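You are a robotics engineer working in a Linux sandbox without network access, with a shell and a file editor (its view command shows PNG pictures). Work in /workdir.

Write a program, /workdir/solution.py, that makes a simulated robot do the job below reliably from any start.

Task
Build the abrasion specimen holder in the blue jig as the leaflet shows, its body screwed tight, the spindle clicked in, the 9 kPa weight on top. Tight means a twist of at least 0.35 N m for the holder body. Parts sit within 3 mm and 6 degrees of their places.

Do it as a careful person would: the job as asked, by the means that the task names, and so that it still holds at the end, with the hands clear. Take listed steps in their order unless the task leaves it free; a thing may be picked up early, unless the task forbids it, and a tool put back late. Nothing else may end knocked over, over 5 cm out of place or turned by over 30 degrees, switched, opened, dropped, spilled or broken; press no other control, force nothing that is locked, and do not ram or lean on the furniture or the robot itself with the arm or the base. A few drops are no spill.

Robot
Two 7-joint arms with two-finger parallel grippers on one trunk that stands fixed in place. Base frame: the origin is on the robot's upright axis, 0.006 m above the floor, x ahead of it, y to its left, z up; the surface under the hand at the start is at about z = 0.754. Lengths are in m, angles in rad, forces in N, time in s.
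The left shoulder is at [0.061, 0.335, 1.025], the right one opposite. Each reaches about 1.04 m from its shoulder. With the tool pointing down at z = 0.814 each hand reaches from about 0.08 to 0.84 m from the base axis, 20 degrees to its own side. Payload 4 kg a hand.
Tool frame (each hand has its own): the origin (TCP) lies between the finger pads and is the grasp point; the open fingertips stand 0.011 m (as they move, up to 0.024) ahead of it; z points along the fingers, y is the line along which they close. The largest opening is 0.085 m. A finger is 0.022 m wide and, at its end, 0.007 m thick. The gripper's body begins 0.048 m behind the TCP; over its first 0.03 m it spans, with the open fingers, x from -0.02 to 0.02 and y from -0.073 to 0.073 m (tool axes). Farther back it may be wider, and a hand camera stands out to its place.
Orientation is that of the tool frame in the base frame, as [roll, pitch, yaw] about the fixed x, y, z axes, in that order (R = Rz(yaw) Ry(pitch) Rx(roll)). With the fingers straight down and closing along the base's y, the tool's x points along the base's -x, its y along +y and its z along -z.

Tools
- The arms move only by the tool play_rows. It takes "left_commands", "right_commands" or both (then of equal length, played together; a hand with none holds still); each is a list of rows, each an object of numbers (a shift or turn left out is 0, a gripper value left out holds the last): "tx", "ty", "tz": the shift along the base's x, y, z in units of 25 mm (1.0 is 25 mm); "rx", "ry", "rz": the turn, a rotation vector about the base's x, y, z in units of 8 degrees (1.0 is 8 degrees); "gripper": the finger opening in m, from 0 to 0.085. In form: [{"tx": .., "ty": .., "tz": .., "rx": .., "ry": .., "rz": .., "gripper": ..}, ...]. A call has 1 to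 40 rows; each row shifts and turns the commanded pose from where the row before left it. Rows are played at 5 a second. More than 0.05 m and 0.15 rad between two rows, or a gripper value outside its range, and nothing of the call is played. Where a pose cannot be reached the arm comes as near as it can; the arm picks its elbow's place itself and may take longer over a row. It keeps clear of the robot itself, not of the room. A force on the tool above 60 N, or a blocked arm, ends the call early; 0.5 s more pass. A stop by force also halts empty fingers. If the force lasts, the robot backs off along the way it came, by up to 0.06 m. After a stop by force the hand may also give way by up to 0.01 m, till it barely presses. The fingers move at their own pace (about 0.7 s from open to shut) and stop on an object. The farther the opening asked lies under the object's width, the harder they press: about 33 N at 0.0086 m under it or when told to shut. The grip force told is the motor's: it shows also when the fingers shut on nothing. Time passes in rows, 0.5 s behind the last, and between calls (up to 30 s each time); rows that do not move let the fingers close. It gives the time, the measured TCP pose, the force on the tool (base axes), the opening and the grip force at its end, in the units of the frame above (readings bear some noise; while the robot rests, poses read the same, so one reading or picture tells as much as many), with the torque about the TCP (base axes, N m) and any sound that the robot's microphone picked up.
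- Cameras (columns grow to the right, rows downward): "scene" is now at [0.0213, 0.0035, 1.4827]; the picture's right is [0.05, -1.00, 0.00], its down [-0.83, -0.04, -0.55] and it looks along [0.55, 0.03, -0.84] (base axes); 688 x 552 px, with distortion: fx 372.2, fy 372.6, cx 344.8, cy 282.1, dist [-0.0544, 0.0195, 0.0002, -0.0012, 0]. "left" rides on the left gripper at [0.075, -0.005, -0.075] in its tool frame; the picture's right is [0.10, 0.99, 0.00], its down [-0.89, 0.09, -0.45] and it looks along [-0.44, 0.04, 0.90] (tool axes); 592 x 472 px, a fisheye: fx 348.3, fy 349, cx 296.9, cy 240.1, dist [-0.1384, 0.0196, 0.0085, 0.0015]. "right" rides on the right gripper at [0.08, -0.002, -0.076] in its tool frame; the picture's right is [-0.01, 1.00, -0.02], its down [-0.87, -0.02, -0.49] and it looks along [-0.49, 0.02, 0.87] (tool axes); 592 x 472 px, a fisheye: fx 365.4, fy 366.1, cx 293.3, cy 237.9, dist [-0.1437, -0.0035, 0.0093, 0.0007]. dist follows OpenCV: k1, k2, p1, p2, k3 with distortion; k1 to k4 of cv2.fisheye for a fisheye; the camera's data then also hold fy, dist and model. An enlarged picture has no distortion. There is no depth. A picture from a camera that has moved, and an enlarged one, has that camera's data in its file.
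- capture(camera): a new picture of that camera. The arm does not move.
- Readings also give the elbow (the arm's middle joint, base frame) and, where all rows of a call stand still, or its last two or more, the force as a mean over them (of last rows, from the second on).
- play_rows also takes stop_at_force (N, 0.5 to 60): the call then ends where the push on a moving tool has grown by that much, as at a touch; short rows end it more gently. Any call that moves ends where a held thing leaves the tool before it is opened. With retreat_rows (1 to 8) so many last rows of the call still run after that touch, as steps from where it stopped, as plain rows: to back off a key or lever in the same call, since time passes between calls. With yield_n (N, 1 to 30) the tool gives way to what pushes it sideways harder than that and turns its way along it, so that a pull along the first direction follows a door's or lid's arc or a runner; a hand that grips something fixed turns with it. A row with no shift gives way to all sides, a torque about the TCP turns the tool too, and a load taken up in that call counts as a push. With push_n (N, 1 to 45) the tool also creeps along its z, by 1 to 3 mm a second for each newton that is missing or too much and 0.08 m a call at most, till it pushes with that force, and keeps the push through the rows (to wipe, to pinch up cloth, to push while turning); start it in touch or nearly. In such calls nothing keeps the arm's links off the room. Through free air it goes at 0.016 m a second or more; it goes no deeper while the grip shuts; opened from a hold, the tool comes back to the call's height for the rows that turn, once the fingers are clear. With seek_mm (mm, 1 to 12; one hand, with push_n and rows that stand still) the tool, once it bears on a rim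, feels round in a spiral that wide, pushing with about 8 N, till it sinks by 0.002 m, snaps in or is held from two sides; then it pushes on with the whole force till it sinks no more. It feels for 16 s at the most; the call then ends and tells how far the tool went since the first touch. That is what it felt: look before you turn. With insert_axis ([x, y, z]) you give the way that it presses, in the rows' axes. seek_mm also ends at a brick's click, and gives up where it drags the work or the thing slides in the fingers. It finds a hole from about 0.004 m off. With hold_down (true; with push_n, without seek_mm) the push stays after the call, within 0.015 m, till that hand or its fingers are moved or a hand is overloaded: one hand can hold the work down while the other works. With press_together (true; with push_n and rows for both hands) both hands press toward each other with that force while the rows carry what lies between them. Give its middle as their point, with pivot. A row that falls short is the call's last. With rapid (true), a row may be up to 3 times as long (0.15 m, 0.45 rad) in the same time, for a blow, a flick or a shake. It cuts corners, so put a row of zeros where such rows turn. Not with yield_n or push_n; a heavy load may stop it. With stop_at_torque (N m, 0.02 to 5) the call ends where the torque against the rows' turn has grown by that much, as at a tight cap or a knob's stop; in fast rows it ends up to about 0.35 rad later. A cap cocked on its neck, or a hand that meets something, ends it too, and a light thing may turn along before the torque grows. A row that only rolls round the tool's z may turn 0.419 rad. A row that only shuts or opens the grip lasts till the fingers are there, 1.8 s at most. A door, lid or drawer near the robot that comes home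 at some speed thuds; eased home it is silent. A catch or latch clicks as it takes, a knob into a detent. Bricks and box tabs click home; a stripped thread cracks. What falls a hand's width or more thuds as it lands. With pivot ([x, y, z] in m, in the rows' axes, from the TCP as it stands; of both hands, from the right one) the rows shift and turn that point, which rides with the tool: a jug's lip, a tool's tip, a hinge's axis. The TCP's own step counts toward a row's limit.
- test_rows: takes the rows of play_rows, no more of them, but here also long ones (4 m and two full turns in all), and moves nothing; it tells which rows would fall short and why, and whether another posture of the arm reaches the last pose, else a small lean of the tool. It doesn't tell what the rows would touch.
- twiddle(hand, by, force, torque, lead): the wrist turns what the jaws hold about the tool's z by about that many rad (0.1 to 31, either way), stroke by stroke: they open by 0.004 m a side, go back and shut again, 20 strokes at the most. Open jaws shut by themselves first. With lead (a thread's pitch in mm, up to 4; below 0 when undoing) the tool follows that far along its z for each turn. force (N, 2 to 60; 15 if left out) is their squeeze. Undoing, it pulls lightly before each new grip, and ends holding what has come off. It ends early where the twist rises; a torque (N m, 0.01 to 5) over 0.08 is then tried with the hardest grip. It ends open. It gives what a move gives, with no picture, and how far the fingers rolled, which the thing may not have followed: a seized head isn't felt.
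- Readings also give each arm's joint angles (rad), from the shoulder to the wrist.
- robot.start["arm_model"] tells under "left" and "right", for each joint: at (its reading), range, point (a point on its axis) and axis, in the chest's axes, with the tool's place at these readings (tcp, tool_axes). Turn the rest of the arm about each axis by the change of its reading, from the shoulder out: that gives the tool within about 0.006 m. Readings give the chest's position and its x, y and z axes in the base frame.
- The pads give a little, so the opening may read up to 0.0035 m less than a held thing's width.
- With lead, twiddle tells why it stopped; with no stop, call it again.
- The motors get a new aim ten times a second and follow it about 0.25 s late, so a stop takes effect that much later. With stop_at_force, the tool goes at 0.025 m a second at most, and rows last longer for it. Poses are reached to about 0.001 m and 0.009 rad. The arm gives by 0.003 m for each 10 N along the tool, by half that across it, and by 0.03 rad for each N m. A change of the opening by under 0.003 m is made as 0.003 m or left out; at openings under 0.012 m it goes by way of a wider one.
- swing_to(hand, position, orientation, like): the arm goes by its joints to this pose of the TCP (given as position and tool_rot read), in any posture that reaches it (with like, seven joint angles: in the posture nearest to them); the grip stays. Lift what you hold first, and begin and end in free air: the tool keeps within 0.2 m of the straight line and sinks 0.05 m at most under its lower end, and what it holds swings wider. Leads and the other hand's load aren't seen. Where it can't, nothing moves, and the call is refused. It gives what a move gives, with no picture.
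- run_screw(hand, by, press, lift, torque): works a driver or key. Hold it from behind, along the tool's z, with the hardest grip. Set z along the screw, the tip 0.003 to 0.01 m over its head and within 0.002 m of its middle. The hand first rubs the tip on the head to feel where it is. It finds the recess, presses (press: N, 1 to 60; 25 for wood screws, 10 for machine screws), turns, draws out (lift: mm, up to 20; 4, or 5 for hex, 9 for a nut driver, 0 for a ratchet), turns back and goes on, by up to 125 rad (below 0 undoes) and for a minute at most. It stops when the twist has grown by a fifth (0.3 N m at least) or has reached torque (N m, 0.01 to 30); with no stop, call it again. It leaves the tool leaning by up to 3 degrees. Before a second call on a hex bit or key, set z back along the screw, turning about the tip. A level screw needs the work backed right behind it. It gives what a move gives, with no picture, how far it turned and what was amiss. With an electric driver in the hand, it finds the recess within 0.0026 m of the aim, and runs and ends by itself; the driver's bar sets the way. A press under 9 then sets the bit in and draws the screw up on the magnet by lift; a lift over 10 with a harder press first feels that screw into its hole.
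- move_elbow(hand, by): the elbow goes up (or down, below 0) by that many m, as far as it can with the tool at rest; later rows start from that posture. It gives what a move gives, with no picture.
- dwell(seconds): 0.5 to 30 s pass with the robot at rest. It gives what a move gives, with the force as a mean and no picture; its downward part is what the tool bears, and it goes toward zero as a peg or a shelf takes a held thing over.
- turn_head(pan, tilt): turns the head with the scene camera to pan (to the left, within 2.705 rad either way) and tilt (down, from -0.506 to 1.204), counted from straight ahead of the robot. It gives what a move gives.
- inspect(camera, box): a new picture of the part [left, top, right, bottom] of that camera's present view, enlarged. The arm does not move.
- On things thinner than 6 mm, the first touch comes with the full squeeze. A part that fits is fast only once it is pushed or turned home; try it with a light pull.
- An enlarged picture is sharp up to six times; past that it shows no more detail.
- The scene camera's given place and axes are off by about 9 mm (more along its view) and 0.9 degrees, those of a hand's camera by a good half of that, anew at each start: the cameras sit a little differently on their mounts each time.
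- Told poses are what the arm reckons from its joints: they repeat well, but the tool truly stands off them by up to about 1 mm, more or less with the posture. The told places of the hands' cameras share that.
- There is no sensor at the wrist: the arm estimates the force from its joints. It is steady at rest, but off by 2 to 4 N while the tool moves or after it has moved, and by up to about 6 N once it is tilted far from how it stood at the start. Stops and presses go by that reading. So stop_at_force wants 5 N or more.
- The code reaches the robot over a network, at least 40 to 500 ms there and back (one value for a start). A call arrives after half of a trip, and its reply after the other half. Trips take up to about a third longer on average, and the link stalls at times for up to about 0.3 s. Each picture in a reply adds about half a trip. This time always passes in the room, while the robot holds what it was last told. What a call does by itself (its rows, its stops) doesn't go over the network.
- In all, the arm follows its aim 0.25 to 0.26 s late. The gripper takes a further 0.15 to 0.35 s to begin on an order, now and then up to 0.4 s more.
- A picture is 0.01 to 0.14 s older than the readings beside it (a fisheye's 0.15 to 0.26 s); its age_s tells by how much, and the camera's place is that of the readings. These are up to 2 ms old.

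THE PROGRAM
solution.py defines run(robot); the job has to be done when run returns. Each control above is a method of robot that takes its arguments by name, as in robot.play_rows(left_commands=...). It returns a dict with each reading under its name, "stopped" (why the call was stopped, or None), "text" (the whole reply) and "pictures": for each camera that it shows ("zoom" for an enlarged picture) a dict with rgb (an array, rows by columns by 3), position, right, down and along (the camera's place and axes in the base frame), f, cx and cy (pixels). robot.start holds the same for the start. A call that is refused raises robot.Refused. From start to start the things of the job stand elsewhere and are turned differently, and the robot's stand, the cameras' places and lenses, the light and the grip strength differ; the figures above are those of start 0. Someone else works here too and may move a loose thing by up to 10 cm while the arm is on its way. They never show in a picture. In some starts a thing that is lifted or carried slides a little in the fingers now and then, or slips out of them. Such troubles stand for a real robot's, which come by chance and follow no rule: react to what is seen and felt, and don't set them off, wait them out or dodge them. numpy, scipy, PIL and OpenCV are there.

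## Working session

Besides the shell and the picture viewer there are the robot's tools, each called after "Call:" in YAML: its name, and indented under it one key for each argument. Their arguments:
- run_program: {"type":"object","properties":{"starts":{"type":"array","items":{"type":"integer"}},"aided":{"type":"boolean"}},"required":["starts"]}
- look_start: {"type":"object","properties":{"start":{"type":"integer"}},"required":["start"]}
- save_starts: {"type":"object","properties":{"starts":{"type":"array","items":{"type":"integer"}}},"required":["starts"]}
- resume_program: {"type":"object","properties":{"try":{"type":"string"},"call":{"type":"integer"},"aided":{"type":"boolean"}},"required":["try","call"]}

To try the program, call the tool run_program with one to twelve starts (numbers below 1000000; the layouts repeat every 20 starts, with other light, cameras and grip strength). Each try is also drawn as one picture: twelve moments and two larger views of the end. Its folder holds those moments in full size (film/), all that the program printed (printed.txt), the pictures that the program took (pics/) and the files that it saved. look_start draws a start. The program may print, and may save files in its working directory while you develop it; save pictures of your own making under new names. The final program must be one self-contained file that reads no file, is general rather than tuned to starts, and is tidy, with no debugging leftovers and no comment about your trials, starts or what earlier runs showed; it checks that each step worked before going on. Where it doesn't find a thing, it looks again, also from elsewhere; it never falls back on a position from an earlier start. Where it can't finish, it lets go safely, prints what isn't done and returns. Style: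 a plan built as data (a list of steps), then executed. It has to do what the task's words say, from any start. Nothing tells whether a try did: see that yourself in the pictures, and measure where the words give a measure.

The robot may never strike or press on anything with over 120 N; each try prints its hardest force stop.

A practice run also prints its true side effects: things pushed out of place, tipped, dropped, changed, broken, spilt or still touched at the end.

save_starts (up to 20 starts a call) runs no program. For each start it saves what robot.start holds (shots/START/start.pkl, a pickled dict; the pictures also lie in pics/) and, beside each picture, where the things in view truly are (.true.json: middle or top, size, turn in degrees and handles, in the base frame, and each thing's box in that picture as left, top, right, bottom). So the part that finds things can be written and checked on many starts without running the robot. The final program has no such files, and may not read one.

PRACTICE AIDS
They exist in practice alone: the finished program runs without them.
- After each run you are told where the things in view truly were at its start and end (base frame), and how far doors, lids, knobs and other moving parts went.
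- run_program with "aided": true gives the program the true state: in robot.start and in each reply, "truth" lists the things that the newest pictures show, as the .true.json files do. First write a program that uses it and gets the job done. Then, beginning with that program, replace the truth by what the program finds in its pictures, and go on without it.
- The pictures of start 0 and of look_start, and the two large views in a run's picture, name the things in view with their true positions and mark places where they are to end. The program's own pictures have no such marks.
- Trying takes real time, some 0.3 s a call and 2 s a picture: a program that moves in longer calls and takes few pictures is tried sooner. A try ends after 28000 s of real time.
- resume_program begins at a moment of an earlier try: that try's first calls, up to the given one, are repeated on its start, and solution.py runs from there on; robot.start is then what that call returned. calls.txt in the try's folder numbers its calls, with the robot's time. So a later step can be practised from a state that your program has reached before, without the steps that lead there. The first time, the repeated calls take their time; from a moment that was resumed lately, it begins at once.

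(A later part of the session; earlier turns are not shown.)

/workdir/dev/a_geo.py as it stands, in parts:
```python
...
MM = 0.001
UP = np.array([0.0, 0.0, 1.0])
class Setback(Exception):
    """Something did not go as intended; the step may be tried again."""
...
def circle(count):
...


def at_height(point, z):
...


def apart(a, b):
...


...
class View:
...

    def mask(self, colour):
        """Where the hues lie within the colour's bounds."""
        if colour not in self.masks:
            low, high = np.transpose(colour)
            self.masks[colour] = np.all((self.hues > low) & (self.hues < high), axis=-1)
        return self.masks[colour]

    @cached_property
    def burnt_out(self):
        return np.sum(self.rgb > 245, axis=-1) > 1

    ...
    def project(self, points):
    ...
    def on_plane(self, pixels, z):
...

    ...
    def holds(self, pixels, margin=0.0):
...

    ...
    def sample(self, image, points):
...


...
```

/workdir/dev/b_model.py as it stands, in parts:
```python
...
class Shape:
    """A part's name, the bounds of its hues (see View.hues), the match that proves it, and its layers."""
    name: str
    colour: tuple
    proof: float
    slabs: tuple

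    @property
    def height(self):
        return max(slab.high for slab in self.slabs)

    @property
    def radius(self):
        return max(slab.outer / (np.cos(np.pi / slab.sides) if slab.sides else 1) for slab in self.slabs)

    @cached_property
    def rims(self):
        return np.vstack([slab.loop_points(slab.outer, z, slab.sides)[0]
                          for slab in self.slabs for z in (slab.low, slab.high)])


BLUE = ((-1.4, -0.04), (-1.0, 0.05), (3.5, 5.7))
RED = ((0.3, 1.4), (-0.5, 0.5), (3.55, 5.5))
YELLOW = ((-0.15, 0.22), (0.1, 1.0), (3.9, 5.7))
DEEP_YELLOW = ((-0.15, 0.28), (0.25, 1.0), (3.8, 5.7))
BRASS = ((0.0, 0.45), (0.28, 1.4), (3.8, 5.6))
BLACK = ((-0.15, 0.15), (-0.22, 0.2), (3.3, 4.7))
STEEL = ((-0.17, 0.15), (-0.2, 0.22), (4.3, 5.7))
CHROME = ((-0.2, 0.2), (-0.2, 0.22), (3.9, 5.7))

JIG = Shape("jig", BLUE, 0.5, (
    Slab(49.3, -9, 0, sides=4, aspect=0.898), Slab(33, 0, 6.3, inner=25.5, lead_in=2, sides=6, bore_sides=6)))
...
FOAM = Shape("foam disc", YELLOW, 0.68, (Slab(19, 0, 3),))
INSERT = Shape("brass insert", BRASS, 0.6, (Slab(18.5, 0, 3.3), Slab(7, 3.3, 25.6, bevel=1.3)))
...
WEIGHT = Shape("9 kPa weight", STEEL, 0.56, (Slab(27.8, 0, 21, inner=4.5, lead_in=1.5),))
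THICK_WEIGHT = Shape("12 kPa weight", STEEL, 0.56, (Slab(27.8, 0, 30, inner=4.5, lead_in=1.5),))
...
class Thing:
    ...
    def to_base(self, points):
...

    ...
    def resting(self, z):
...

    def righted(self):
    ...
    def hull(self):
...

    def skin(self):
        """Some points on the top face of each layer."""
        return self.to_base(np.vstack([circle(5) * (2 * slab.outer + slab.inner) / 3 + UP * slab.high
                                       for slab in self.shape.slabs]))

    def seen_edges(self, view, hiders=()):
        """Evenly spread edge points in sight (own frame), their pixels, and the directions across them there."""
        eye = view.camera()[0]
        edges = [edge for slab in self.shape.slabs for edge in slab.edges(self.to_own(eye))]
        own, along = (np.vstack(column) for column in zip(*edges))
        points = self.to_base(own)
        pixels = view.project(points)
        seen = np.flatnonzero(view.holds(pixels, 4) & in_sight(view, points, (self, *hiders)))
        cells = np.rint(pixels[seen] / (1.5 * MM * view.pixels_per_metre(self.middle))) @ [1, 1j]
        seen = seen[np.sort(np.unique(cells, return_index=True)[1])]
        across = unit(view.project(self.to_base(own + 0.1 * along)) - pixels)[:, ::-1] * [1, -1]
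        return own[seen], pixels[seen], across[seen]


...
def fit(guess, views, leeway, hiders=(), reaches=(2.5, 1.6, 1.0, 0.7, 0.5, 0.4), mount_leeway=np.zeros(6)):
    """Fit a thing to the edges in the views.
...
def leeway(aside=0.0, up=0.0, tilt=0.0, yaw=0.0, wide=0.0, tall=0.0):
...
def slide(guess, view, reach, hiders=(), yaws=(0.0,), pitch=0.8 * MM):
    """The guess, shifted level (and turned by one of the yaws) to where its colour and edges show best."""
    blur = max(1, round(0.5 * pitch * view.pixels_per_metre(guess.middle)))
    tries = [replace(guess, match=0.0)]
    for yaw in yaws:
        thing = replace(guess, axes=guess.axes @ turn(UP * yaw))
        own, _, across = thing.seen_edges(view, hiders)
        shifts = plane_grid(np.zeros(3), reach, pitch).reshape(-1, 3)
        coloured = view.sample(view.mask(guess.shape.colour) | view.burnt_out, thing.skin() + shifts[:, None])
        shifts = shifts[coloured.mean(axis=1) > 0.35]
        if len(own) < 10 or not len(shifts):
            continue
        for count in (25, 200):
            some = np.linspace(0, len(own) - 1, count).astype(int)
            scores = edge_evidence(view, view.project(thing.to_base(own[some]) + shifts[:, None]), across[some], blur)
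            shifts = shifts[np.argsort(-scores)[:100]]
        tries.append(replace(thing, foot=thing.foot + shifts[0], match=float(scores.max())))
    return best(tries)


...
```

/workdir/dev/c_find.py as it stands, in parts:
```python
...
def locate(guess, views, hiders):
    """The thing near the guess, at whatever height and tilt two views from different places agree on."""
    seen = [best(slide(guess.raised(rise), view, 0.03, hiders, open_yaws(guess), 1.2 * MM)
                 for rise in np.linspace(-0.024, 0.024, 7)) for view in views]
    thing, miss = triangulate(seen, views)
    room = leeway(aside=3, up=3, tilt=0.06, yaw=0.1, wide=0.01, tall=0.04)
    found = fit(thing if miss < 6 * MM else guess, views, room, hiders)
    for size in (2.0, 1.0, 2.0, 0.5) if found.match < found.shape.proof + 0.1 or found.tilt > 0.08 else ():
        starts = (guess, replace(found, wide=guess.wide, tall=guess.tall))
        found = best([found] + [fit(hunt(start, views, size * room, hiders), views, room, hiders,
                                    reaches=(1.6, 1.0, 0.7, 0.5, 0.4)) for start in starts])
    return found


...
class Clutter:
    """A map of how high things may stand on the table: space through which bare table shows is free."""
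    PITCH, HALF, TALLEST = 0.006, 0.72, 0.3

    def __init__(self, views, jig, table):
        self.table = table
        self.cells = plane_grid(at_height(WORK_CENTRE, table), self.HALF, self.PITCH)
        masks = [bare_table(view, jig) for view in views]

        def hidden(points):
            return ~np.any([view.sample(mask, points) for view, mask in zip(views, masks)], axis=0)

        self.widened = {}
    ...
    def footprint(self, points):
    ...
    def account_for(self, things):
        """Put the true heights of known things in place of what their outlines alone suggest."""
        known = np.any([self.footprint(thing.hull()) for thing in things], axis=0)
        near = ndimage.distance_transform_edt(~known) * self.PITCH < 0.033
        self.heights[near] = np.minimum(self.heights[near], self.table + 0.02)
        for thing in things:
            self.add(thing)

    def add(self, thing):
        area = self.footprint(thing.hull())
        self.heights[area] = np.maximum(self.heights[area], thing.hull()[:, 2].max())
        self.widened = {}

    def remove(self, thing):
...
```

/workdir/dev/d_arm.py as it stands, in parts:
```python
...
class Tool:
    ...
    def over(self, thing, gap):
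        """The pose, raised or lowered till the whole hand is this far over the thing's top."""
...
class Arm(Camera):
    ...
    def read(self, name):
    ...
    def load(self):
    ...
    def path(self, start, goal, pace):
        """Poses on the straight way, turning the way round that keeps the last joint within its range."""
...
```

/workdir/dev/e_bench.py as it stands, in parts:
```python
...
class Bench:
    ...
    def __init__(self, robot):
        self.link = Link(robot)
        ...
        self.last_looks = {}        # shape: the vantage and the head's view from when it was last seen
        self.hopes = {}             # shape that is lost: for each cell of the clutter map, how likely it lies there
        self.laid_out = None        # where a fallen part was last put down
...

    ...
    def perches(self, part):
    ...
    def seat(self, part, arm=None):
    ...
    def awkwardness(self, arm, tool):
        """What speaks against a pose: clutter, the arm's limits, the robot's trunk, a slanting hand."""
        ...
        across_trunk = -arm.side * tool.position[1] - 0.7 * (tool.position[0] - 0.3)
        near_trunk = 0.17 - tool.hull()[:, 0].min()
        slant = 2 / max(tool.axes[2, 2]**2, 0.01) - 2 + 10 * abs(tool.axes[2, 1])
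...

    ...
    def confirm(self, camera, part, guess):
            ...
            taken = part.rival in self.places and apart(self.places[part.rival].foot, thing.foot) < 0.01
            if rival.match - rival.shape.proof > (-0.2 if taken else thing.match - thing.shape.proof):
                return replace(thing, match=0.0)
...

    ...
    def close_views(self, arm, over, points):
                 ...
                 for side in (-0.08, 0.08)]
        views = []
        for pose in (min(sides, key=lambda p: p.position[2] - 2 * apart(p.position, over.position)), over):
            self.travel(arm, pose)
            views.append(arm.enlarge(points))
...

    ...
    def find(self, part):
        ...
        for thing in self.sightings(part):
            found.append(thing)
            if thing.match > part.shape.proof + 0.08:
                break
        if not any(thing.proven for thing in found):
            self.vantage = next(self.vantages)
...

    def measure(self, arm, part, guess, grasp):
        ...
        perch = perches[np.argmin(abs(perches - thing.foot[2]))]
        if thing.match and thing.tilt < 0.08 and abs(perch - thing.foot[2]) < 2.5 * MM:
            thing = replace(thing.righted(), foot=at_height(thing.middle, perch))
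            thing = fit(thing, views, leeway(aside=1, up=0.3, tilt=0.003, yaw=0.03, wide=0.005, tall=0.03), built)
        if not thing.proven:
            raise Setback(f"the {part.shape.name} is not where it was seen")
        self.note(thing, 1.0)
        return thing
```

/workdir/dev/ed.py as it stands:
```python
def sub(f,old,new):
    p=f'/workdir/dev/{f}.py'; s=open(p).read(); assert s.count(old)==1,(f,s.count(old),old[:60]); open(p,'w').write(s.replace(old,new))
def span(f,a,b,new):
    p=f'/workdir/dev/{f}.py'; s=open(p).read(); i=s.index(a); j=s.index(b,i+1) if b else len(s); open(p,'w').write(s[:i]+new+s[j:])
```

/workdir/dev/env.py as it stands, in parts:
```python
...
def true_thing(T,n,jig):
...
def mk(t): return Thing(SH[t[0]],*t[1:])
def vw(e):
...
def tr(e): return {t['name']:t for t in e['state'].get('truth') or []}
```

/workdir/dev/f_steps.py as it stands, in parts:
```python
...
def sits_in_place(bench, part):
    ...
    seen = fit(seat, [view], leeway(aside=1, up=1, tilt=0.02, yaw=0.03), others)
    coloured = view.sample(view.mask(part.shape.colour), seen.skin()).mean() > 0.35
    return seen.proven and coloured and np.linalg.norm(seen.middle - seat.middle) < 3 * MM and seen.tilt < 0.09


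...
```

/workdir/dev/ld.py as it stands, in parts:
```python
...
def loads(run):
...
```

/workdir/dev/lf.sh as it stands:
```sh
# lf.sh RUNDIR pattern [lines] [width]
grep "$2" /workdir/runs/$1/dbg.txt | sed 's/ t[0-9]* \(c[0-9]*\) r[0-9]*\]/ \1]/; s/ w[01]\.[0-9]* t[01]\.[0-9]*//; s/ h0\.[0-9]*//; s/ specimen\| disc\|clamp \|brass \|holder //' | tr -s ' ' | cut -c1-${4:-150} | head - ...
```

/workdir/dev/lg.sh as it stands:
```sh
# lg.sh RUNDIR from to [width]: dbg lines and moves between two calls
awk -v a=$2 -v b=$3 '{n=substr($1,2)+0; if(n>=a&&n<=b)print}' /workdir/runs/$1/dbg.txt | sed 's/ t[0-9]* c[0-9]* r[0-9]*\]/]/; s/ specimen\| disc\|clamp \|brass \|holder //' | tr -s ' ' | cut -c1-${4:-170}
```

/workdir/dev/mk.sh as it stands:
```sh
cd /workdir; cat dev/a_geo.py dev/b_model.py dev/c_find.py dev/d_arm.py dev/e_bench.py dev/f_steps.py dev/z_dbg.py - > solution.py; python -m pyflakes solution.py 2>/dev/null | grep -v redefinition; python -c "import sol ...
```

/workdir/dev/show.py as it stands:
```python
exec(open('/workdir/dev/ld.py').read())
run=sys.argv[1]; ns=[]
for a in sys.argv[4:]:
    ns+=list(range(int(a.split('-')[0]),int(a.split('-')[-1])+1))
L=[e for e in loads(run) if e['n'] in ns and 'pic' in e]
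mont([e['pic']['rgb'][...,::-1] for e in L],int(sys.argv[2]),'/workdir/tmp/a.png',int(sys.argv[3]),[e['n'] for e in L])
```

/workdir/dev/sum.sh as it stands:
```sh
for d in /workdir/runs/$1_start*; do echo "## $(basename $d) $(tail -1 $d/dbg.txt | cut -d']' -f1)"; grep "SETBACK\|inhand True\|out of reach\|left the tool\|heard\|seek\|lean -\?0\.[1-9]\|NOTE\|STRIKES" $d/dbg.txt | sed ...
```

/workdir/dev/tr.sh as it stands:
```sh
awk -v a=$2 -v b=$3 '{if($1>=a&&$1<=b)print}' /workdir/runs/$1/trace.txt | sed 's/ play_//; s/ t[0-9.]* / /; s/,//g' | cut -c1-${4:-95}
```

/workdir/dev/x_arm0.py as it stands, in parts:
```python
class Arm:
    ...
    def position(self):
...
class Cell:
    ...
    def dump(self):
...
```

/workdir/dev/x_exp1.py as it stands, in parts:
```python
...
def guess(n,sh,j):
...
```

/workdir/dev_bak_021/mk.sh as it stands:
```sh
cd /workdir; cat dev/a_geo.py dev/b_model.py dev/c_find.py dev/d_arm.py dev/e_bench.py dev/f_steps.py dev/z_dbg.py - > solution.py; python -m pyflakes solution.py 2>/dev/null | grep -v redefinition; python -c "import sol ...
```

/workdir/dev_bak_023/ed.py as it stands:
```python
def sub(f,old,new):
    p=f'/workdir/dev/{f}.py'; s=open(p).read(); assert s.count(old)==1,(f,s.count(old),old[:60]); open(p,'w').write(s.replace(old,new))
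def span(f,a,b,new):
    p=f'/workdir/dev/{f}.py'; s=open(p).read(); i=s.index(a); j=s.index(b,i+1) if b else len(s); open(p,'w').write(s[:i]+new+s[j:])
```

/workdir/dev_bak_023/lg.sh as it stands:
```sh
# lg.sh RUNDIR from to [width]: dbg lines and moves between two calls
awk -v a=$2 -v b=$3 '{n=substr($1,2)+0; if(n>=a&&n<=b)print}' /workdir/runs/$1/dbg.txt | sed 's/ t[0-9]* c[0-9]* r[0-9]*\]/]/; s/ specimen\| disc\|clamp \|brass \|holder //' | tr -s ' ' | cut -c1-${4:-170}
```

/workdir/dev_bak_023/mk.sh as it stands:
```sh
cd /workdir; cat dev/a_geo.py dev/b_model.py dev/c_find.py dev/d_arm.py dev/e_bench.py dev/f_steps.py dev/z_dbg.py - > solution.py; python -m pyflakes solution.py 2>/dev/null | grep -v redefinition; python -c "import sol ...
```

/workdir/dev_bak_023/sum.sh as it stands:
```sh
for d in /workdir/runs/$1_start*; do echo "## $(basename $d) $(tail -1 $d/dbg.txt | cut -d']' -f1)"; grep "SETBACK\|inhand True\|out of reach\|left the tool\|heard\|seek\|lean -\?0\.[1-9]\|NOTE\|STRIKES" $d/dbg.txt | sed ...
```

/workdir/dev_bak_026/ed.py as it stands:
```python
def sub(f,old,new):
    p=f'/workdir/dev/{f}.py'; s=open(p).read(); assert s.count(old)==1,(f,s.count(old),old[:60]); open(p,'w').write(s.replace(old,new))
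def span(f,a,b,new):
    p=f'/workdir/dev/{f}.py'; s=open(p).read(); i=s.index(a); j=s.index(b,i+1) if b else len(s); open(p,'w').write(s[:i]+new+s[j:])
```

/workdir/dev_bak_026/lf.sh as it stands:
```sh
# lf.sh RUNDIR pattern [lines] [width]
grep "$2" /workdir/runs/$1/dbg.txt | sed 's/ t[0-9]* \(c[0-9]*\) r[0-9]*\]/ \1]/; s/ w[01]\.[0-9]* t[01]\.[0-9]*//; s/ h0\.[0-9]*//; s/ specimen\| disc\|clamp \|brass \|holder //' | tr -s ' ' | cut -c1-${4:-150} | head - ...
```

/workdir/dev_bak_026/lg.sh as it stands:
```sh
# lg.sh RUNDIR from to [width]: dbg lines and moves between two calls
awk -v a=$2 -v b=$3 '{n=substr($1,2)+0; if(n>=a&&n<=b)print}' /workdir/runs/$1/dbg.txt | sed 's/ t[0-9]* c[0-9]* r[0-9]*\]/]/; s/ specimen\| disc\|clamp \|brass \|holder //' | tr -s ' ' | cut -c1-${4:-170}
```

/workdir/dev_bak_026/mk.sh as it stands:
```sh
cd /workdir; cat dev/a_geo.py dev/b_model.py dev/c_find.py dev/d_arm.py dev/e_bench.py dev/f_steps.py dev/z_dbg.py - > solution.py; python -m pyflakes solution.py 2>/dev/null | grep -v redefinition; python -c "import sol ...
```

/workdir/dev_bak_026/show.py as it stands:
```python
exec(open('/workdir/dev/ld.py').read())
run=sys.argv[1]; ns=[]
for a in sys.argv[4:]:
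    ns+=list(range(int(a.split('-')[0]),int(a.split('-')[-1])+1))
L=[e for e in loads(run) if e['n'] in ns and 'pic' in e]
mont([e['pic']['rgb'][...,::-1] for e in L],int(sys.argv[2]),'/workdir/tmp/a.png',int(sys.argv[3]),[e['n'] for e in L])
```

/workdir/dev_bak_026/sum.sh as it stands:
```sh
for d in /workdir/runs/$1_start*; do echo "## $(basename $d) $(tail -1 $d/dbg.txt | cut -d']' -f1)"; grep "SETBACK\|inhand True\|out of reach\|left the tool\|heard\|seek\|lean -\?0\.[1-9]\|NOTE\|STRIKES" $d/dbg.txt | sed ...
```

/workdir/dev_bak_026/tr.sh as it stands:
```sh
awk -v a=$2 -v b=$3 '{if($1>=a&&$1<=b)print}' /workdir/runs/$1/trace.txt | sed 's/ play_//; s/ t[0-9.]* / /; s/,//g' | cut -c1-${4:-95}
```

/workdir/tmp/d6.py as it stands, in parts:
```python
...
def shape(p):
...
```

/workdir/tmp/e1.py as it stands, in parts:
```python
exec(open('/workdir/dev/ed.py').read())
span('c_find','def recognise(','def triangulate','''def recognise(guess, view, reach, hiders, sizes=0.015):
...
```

```bash
cd /workdir && sh dev/lf.sh 030_start46 "SETB\|grasp\|call" 26 330
```

```text
[33 c5] call {'stop_at_force': 7} ['stopped in row 26 (left hand): force']
[62 c9] call {'stop_at_force': 7} ['stopped in row 28 (right hand): force']
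[99 c19] grasp left roll 2.21 lean 0.00 at 13 awk 0.10 
[101 c19] call {} ["left hand out of reach, approached as far as the arm can: row 6 (row 6: the arm would meet the robot's body; short by 0.009 m and 0.0 rad)"]
[101 c19] SETBACK the hand did not get to its place ['set_in', 'fetch', 'measure', 'close_views', 'travel', 'move']
[120 c19] grasp left roll -0.06 lean 0.00 at 13 awk 0.10 
[122 c19] call {} ["left hand out of reach, approached as far as the arm can: row 6 (row 6: the arm would meet the robot's body; short by 0.007 m and 0.0 rad)"]
[122 c19] SETBACK the hand did not get to its place ['set_in', 'fetch', 'measure', 'close_views', 'travel', 'move']
[140 c20] grasp left roll -0.76 lean 0.00 at 13 awk 0.11 
[145 c21] grasp left roll -0.76 lean 0.00 at 13 awk 0.13 
[163 c22] call {'stop_at_force': 7} ['stopped in row 10 (left hand): force']
[173 c23] grasp left roll 1.93 lean 0.00 at 0 awk 0.13 
[178 c23] grasp left roll 2.28 lean 0.00 at 0 awk 0.13 
[209 c24] grasp left roll 2.26 lean 0.15 at 0 awk 0.18 
[214 c25] grasp left roll 2.25 lean 0.15 at 0 awk 0.19 
[242 c26] grasp left roll -0.11 lean -0.30 at 23 awk 0.48 
[244 c26] call {} ["left hand out of reach, approached as far as the arm can: row 7 (row 7: the arm would meet the robot's body; short by 0.017 m and 0.0 rad)"]
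[244 c26] SETBACK the hand did not get to its place ['set_in', 'fetch', 'measure', 'close_views', 'travel', 'move']
[262 c27] grasp left roll -0.11 lean -0.30 at 23 awk 0.56 
[264 c27] call {} ["left hand out of reach, approached as far as the arm can: row 7 (row 7: the arm would meet the robot's body; short by 0.017 m and 0.0 rad)"]
[264 c27] SETBACK the hand did not get to its place ['set_in', 'fetch', 'measure', 'close_views', 'travel', 'move']
[282 c28] grasp left roll -0.11 lean -0.30 at 23 awk 0.66 
[284 c28] call {} ["left hand out of reach, approached as far as the arm can: row 6 (row 6: the arm would meet the robot's body; short by 0.004 m and 0.0 rad)"]
[284 c28] SETBACK the hand did not get to its place ['set_in', 'fetch', 'measure', 'close_views', 'travel', 'move']
[302 c29] grasp left roll -0.11 lean -0.30 at 23 awk 0.75 
[304 c29] call {} ["left hand out of reach, approached as far as the arm can: row 7 (row 7: the arm would meet the robot's body; short by 0.017 m and 0.0 rad)"]
```

```bash
cd /workdir && sh dev/lf.sh 030_start53 "confirm.*cloth\|cross.*cloth" 5 150; for n in 100 101 121 122 141 142 143 144 243 244 284; do sh dev/tr.sh 030_start46 $n $n 150 | sed 's/F \[.*\] g/g/'; done; sh dev/lf.sh 030_start46 "grasp" 30 100 | tail -4; grep -l test_rows runs/*/calls.txt | head; python - <<'E'
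import pickle,numpy as np
s=pickle.load(open('/workdir/shots/6/start.pkl','rb')); m=s['arm_model']['left']
for k in m: print(k,np.round(m[k],3).tolist())
E
python dev/show.py 030_start46 3 530 238-240
```

```text
[80 c12] confirm scene g0.99 cloth m0.80 at [521.6 149.2 840.6] tilt 0.0 err [33.6 58.2 -0.7] ttilt 0
[82 c12] cross cloth m0.80 at [519. 148.4 844.6] tilt 0.0 err [31. 57.4 3.3] ttilt 0 [0.29, 0.25, 0.63, 0.65, 0.17]
[134 c22] confirm scene g0.80 cloth m0.81 at [518.4 148.3 844.6] tilt 0.0 err [30.4 57.3 3.3] ttilt 0
[168 c26] confirm scene g0.84 cloth m0.76 at [520.1 148. 843.6] tilt 2.2 err [32.1 57.1 2.3] ttilt 0
[201 c30] confirm scene g0.75 cloth m0.79 at [522.1 148.5 841.1] tilt 0.1 err [34.1 57.5 -0.2] ttilt 0
100 l 14 [190.6 50.8 952.6] [-3.136 0.003 1.218] g 0.0564 q [-0.96 -0.69 -1.41 2.03 -0.71 1.32 -1.4]
101 l 8 [190.9 51.2 765.0] [-3.134 0.0 1.218] g 0.0564 q [-1.53 -0.7 -2.37 2.29 -1.02 0.56 -1.24]
121 l 26 [197.8 -17.2 951.2] [-3.14 0.007 -1.043] g 0.0564 q [0.38 0.53 -1.18 1.85 0.54 1.14 -0.71]
122 l 8 [197.6 -16.8 762.0] [-3.14 0.007 -1.043] g 0.0564 q [0.66 0.82 -0.78 2.08 0.97 0.67 -1.07]
141 l 30 [346.3 8.6 953.1] [-3.138 0.002 -1.742] g 0.0564 q [0.17 0.61 -1.07 1.68 0.57 1.2 0.36]
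142 l 8 [346.2 9.6 737.7] [-3.142 -0.004 -1.74] g 0.0564 q [0.37 0.92 -0.73 1.9 0.95 0.7 0.06]
144 l 5 [267.9 23.5 717.9] [-3.14 -0.004 -1.74] g 0.0564 q [0.55 0.87 -0.6 2.11 1.09 0.51 -0.26]
243 l 25 [169.1 178.5 953.6] [-3.14 0.302 -0.696] g 0.0284 q [0.5 0.09 -0.39 2.16 -0.02 1.2 -0.18]
244 l 8 [168.4 179.0 769.8] [-3.14 0.304 -0.696] g 0.0284 q [0.66 0.6 -0.26 2.41 0.2 0.45 -0.4]
284 l 8 [167.2 178.1 770.6] [-3.14 0.298 -0.696] g 0.0284 q [0.56 0.63 -0.41 2.41 0.38 0.48 -0.6]
[322 c30] grasp left roll -0.11 lean -0.30 at 23 awk 0.86 
[342 c31] grasp left roll -0.11 lean -0.30 at 23 awk 0.95 
[362 c32] grasp left roll -0.11 lean -0.30 at 23 awk 1.04 
[382 c33] grasp left roll -0.11 lean -0.30 at 23 awk 1.16 
at [-0.035, 0.616, 0.692, 1.36, -0.392, 1.302, -2.402]
range [[-3.054, 3.054], [-2.199, 2.199], [-3.054, 3.054], [0.035, 2.531], [-3.054, 3.054], [-2.042, 2.042], [-3.054, 3.054]]
point [[0.06, 0.33, -0.128], [0.06, 0.335, 0.0], [0.181, 0.346, 0.172], [0.306, 0.346, 0.341], [0.458, 0.476, 0.284], [0.534, 0.545, 0.255], [0.534, 0.545, 0.088]]
axis [[0.0, 0.0, -1.0], [-0.035, 0.999, 0.0], [0.578, 0.02, 0.816], [-0.548, 0.751, 0.369], [0.713, 0.649, -0.265], [-0.673, 0.739, 0.001], [-0.0, 0.001, -1.0]]Traceback (most recent call last):
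  File "<stdin>", line 3, in <module>
    return _wrapfunc(a, 'round', decimals=decimals, out=out)
    return _wrapit(obj, method, *args, **kwds)
    result = getattr(arr, method)(*args, **kwds)
numpy._core._exceptions._UFuncOutputCastingError: Cannot cast ufunc 'multiply' output from dtype('float64') to dtype('bool') with casting rule 'same_kind'
```

View /workdir/tmp/a.png

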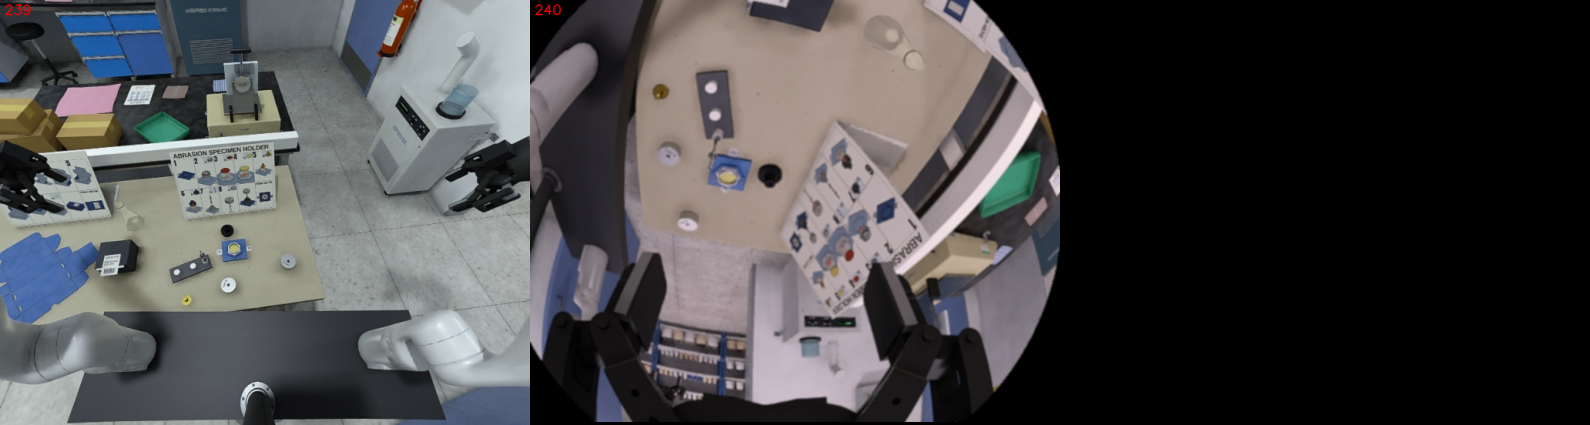

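```bash
cd /workdir && python - <<'E'
exec(open('/workdir/dev/env.py').read())
L=loads('030_start46'); P={e['n']:e for e in L if 'pic' in e}
v=vw(P[239]); s=688/530
for z in (0.72,0.74,0.76): print(z,np.round(v.on_plane(np.array([[105,312],[260,311],[410,310]])*s,z),3).tolist())
v=vw(P[240]); s=592/530
for z in (0.72,0.74,0.76): print(z,np.round(v.on_plane(np.array([[636-530,60],[627-530,150],[627-530,220]])*s,z),3).tolist())
L=loads('030_start53'); P={e['n']:e for e in L if 'pic' in e}
jig=mk([e for e in L if e.get('tag')=='state'][-1]['bench']['jig'])
for n in range(72,83):
    if n not in P: continue
    e=P[n]; v=vw(e); T=tr(e)
    for k in ('cloth specimen','foam disc'):
        if k in T and v.holds(v.project(np.array(T[k]['centre'])),10): t=true_thing(T,k,jig); print(n,e['cam'],k,np.round(np.median(v.sample(v.hues,t.skin()),axis=0),2),v.sample(v.burnt_out,t.skin()).mean())
E
sh dev/lg.sh 030_start53 78 84 140
```

```text
0.72 [[0.166, 0.472, 0.72], [0.168, -0.008, 0.72], [0.166, -0.478, 0.72]]
0.74 [[0.162, 0.46, 0.74], [0.164, -0.008, 0.74], [0.163, -0.466, 0.74]]
0.76 [[0.159, 0.448, 0.76], [0.16, -0.008, 0.76], [0.159, -0.453, 0.76]]
0.72 [[0.173, 0.339, 0.72], [0.18, 0.14, 0.72], [0.181, -0.106, 0.72]]
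0.74 [[0.181, 0.35, 0.74], [0.187, 0.161, 0.74], [0.189, -0.073, 0.74]]
0.76 [[0.188, 0.36, 0.76], [0.195, 0.182, 0.76], [0.196, -0.04, 0.76]]
73 scene cloth specimen [0.74 0.01 4.86] 0.0
73 scene foam disc [0.04 0.31 5.52] 0.2
76 scene cloth specimen [0.75 0.01 4.87] 0.0
76 scene foam disc [0.03 0.3  5.53] 0.4
77 scene foam disc [0.03 0.31 5.53] 0.2
80 scene cloth specimen [0.73 0.01 4.87] 0.0
80 scene foam disc [0.03 0.3  5.53] 0.4
81 left cloth specimen [ 0.53 -0.03  5.01] 0.0
81 left foam disc [0.   0.28 5.5 ] 0.0
82 right cloth specimen [ 0.42 -0.01  5.16] 0.0
82 right foam disc [0.01 0.29 5.55] 1.0
[78] confirm scene g0.86 ring m0.90 at [ 314.2 -119.5 817.4] tilt 0.0 w1.067 t0.945 err [ 1.2 0.5 -0.4] ttilt 0 h0.017
[79] cross ring m0.90 at [ 313.3 -119.4 818.5] tilt 0.0 w1.070 t0.945 err [0.3 0.6 0.7] ttilt 0 h0.017 [0.9, 0.47, 0.36, 0.25, 0.17]
[80] confirm scene g0.99 cloth m0.80 at [521.6 149.2 840.6] tilt 0.0 w1.072 t0.959 err [33.6 58.2 -0.7] ttilt 0 h0.001
[82] cross cloth m0.80 at [519. 148.4 844.6] tilt 0.0 w1.070 t0.959 err [31. 57.4 3.3] ttilt 0 h0.001 [0.29, 0.25, 0.63, 0.65, 0.17]
[83] confirm scene g0.98 foam m0.98 at [520.7 149. 840.6] tilt 0.0 w1.065 t0.945 err [-0.3 -2. -1. ] ttilt 0 h0.003
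[84] confirm scene g0.97 foam m0.00 at [ 368.2 -140.1 840.6] tilt 0.0 w1.056 t0.940 err [-152.8 -291.1 -1. ] ttilt 0 h0.003
```

```bash
cd /workdir && python - <<'E'
exec(open('dev/ed.py').read())
span('a_geo','    def mask(self, colour):','    @cached_property\n    def grain','''    def mask(self, colour):
        """Where the hues lie within the colour's bounds; a colour with no bound on its lightness may be burnt out."""
        if colour not in self.masks:
            low, high = np.transpose(colour)
            self.masks[colour] = np.all((self.hues > low) & (self.hues < high), axis=-1)
            if high[2] == np.inf:
                self.masks[colour] |= np.sum(self.rgb > 245, axis=-1) > 1
        return self.masks[colour]

''')
span('b_model','BLUE = (','JIG = Shape','''BLUE = ((-1.4, -0.04), (-1.0, 0.05), (3.5, 5.7))
RED = ((0.28, 1.4), (-0.5, 0.5), (3.55, 5.5))
YELLOW = ((-0.15, 0.28), (0.1, 1.0), (3.9, np.inf))
DEEP_YELLOW = ((-0.15, 0.28), (0.25, 1.0), (3.8, 5.7))
BRASS = ((0.0, 0.45), (0.28, 1.4), (3.8, np.inf))
BLACK = ((-0.15, 0.15), (-0.22, 0.2), (3.3, 4.7))
STEEL = ((-0.17, 0.15), (-0.2, 0.22), (4.3, np.inf))
CHROME = ((-0.2, 0.2), (-0.2, 0.22), (3.9, np.inf))

''')
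sub('b_model','''        coloured = view.sample(view.mask(guess.shape.colour) | view.burnt_out, thing.skin() + shifts[:, None])
        shifts = shifts[coloured.mean(axis=1) > 0.35]
''','''        shifts = shifts[thing.shows_colour(view, shifts[:, None])]
''')
span('b_model','    def skin(self):','    def seen_edges','''    def shows_colour(self, view, shifts=0.0):
        """Whether enough of the top faces of its layers has the shape's colour."""
        skin = [circle(5) * (2 * slab.outer + slab.inner) / 3 + UP * slab.high for slab in self.shape.slabs]
        return view.sample(view.mask(self.shape.colour), self.to_base(np.vstack(skin)) + shifts).mean(axis=-1) > 0.35

''')
sub('f_steps','''    coloured = view.sample(view.mask(part.shape.colour), seen.skin()).mean() > 0.35
    return seen.proven and coloured and np.linalg.norm(seen.middle - seat.middle) < 3 * MM and seen.tilt < 0.09
''','''    square = np.linalg.norm(seen.middle - seat.middle) < 3 * MM and seen.tilt < 0.09
    return seen.proven and seen.shows_colour(view) and square
''')
sub('c_find','''    PITCH, HALF, TALLEST = 0.006, 0.72, 0.3
''','''    PITCH, HALF, TALLEST = 0.006, 0.72, 0.3
    TRUNK_FRONT, TRUNK_TOP = 0.17, 0.745     # of the plate that carries the arms
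''')
sub('c_find','''        for thing in things:
            self.add(thing)

    def add(self, thing):
        area = self.footprint(thing.hull())
        self.heights[area] = np.maximum(self.heights[area], thing.hull()[:, 2].max())
        self.widened = {}
''','''        for thing in things:
            self.add(self.footprint(thing.hull()), thing.hull()[:, 2].max())
        self.add(self.cells[..., 0] < self.TRUNK_FRONT, self.TRUNK_TOP)

    def add(self, area, height):
        self.heights[area] = np.maximum(self.heights[area], height)
        self.widened = {}
''')
sub('e_bench','near_trunk = 0.17 - tool','near_trunk = Clutter.TRUNK_FRONT - tool')
sub('e_bench','''        views = []
        for pose in (min(sides, key=lambda p: p.position[2] - 2 * apart(p.position, over.position)), over):
''','''        beside = min(sides, key=lambda pose: pose.position[2] - 2 * apart(pose.position, over.position)
                     + 0.1 * min(self.awkwardness(arm, pose), 2))
        views = []
        for pose in (beside, over):
''')
sub('e_bench','''            found.append(thing)
            if thing.match > part.shape.proof + 0.08:
                break
''','''            doubts = sum(wrong.shape is part.shape and apart(wrong.middle, thing.middle) < 0.015 for wrong in self.mistaken)
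            found.append(replace(thing, match=thing.match - 0.15 * doubts))
            if found[-1].match > part.shape.proof + 0.08:
                break
''')
sub('e_bench','''        if not thing.proven:
            raise Setback(f"the {part.shape.name} is not where it was seen")
''','''        if (not thing.proven or part.soft and not any(map(thing.shows_colour, views))
                or part.rival and locate(replace(thing, shape=part.rival), views, built).margin > thing.margin):
            self.mistaken.append(guess)
            raise Setback(f"the {part.shape.name} is not where it was seen")
''')
sub('b_model','''    @property
    def proven(self):
        return self.match > self.shape.proof
''','''    @property
    def margin(self):
        return self.match - self.shape.proof

    @property
    def proven(self):
        return self.margin > 0
''')
sub('e_bench','if found[-1].match > part.shape.proof + 0.08:','if found[-1].margin > 0.08:')
sub('e_bench','if rival.match - rival.shape.proof > (-0.2 if taken else thing.match - thing.shape.proof):','if rival.margin > (-0.2 if taken else thing.margin):')
sub('c_find','if found.match < found.shape.proof + 0.1 or','if found.margin < 0.1 or')
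sub('e_bench','''        self.hopes = {} ''','''        self.mistaken = []          # sightings that a close look did not bear out
        self.hopes = {} ''')
E
grep -n "clutter.add\|skin()" dev/[a-f]_*.py dev/z_dbg.py
cat > tmp/m1.py <<'E'
exec(open('/workdir/dev/env.py').read())
import os
out=[]
for d in sorted(glob.glob('/workdir/runs/019_start*')+glob.glob('/workdir/runs/030_start*')):
    run=os.path.basename(d); L=loads(run); pics=[]
    for e in L:
        if 'pic' in e: pics.append(e)
        if e.get('tag')=='state': S=e['bench']
        if e.get('tag')=='measure':
            ps=[dict(p,pic=dict(p['pic'],rgb=cv2.imencode('.png',p['pic']['rgb'])[1])) for p in pics[-2:]]
            out.append((run,e['thing'],ps,S))
pickle.dump(out,open('/workdir/tmp/measures.pkl','wb'))
E
cat > tmp/m2.py <<'E'
exec(open('/workdir/dev/env.py').read())
from collections import defaultdict
R=defaultdict(list); t0=time.time()
for run,t,ps,S in pickle.load(open('/workdir/tmp/measures.pkl','rb')):
    t=mk(t)
    for p in ps: p['pic']['rgb']=cv2.imdecode(p['pic']['rgb'],1)
    V=[vw(p) for p in ps]; V[1].mount=V[0].mount; built=[mk(S['jig'])]
    rv={FOAM:INSERT,WEIGHT:THICK_WEIGHT}.get(t.shape)
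    t=fit(t,V,leeway(aside=1, up=0.3, tilt=0.003, yaw=0.03, wide=0.005, tall=0.03),built)
    R[t.shape.name].append('%.0f'%(100*t.match)+('/%.0f'%(100*locate(replace(t,shape=rv),V,built).match) if rv else '')+('' if any(map(t.shows_colour,V)) else '!'))
for k,v in R.items(): print(k,*sorted(v))
print(time.time()-t0)
E
python tmp/m1.py; python tmp/m2.py
```

```text
clamp ring 76 78 79 80 80 80 81 81 81 81 81 82 83 84 84
cloth specimen 63! 64! 69! 69! 73! 77! 80! 84 84! 85 87 87 89 90 90 91 92 92 92 93 93 94
foam disc 92/49 92/52 93/49 93/51 95/33 95/50 95/54 96/54 96/54 96/54 96/56 97/53 97/55
brass insert 74 79 80 80 81 81 81 81 82 83 84 85
holder body 69 72 73 73 74 75 75 76 76 76 77 78 80
spindle 67 70 73 73 74 74 75 76 76 77 79 82
9 kPa weight 70/69 74/71 75/67 76/73 77/70 77/77 78/67 78/70 80/66 80/73 82/69 82/72
32.81248497962952
```

```bash
cd /workdir && python - <<'E'
exec(open('dev/ed.py').read())
span('e_bench','''        if thing.match and thing.tilt < 0.08''','''            self.mistaken.append(guess)''','''        steady = leeway(aside=1, up=0.3, tilt=0.003, yaw=0.03, wide=0.005, tall=0.03)
        if thing.match and thing.tilt < 0.08 and abs(perch - thing.foot[2]) < 2.5 * MM:
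            thing = fit(replace(thing.righted(), foot=at_height(thing.middle, perch)), views, steady, built)
        rival = part.rival and fit(replace(thing, shape=part.rival).resting(perches.min()), views, steady, built)
        discoloured = part.soft and not any(map(thing.shows_colour, views))
        if not thing.proven or discoloured or (rival and rival.margin > thing.margin):
''')
E
sed -i 's/locate(replace(t,shape=rv),V,built)/fit(replace(t,shape=rv).resting(built[0].on_axis(-10)[2]),V,leeway(aside=1, up=0.3, tilt=0.003, yaw=0.03, wide=0.005, tall=0.03),built)/' tmp/m2.py; python tmp/m2.py | grep "foam\|weight"; sh dev/sum.sh 030 6 150 | grep -v "start46\|start53\|body; short\|did not get\|STRIKES foam\|heard" | head -40
```

```text
foam disc 92/15 92/18 93/15 93/20 95/17 95/20 95/20 96/18 96/20 96/20 96/22 97/19 97/20
9 kPa weight 70/31 74/29 75/31 76/33 77/28 77/35 78/32 78/34 80/29 80/36 82/35 82/36
## 030_start45 [420 t674 c34 r953
[166 t241] SETBACK the cloth is not seen  [lay_in, line_up, see_in_hand]
[209 t307] grasp left roll 2.26 lean 0.15 at 0  awk 0.18 
[214 t314] grasp left roll 2.25 lean 0.15 at 0  awk 0.19 
## 030_start47 [388 t600 c38 r904
[100 t144] SETBACK the ring is not where it was seen [set_in, fetch, measure]
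## 030_start48 [410 t605 c37 r915
[203 t271] grasp right roll 2.24 lean 0.15 at 21  awk 0.27 
[208 t283] SETBACK the insert is not where it was seen [set_in, fetch, measure]
## 030_start49 [400 t601 c33 r939
## 030_start51 [457 t642 c36 r1004
[204 t276] SETBACK the insert is not where it was seen [set_in, fetch, measure]
[256 t340] grasp right roll 0.01 lean -0.15 at 8  awk 0.28 
[260 t348] grasp right roll 0.16 lean -0.15 at 8  awk 0.29 
[150 t206] SETBACK the cloth is not seen  [lay_in, fetch, see_in_hand]
[183 t255] SETBACK the cloth is not seen  [lay_in, fetch, see_in_hand]
## 030_start55 [401 t563 c36 r858
[347 t495] SETBACK the 9 kPa weight is not where it was seen [set_in, fetch, measure]
```

```bash
cd /workdir && for r in 47 48 51 55; do grep -B1 SETBACK runs/030_start$r/dbg.txt | head -1 | cut -c1-150; done; sh dev/lf.sh 030_start45 "outline\|measure cloth\|NOTE\|left the" 10 130; sh dev/mk.sh </dev/null
```

```text
[100 t144 c21 r189] locate clamp ring m0.49 at [ 636.3 -217.7  676.6] tilt 0.6 w0.977 t0.934 err [-21.8  90.2  -0.3] ttilt 0 h0.016
[208 t283 c27 r377] locate brass insert m0.51 at [ 276.2 -328.2  793.4] tilt 0.4 w0.980 t0.964 err [-34.9 -36.2   0.7] ttilt 0 h0.025
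[204 t276 c25 r358] locate brass insert m0.47 at [306.5  -0.7 667.8] tilt 0.3 w0.888 t0.897 err [-16.6  79.3   4.3] ttilt 0 h0.024
[347 t495 c32 r769] locate 9 kPa weight m0.50 at [ 616.5 -261.7  717.9] tilt 0.5 w0.942 t0.901 err [-19.6  73.3   1.4] ttilt 0 h0.019
[147 c23] measure cloth m0.83 at [668.7 43.8 743.8] tilt 0.0 err [ 0.7 0.8 -0.5] ttilt 0
[161 c23] outline True -0.09
[162 c23] outline True -0.09
[166 c23] outline False 0.02
[167 c23] outline False 0.02
[225 c25] outline True -0.04
[226 c25] outline True -0.04
[230 c25] outline True -0.02
```

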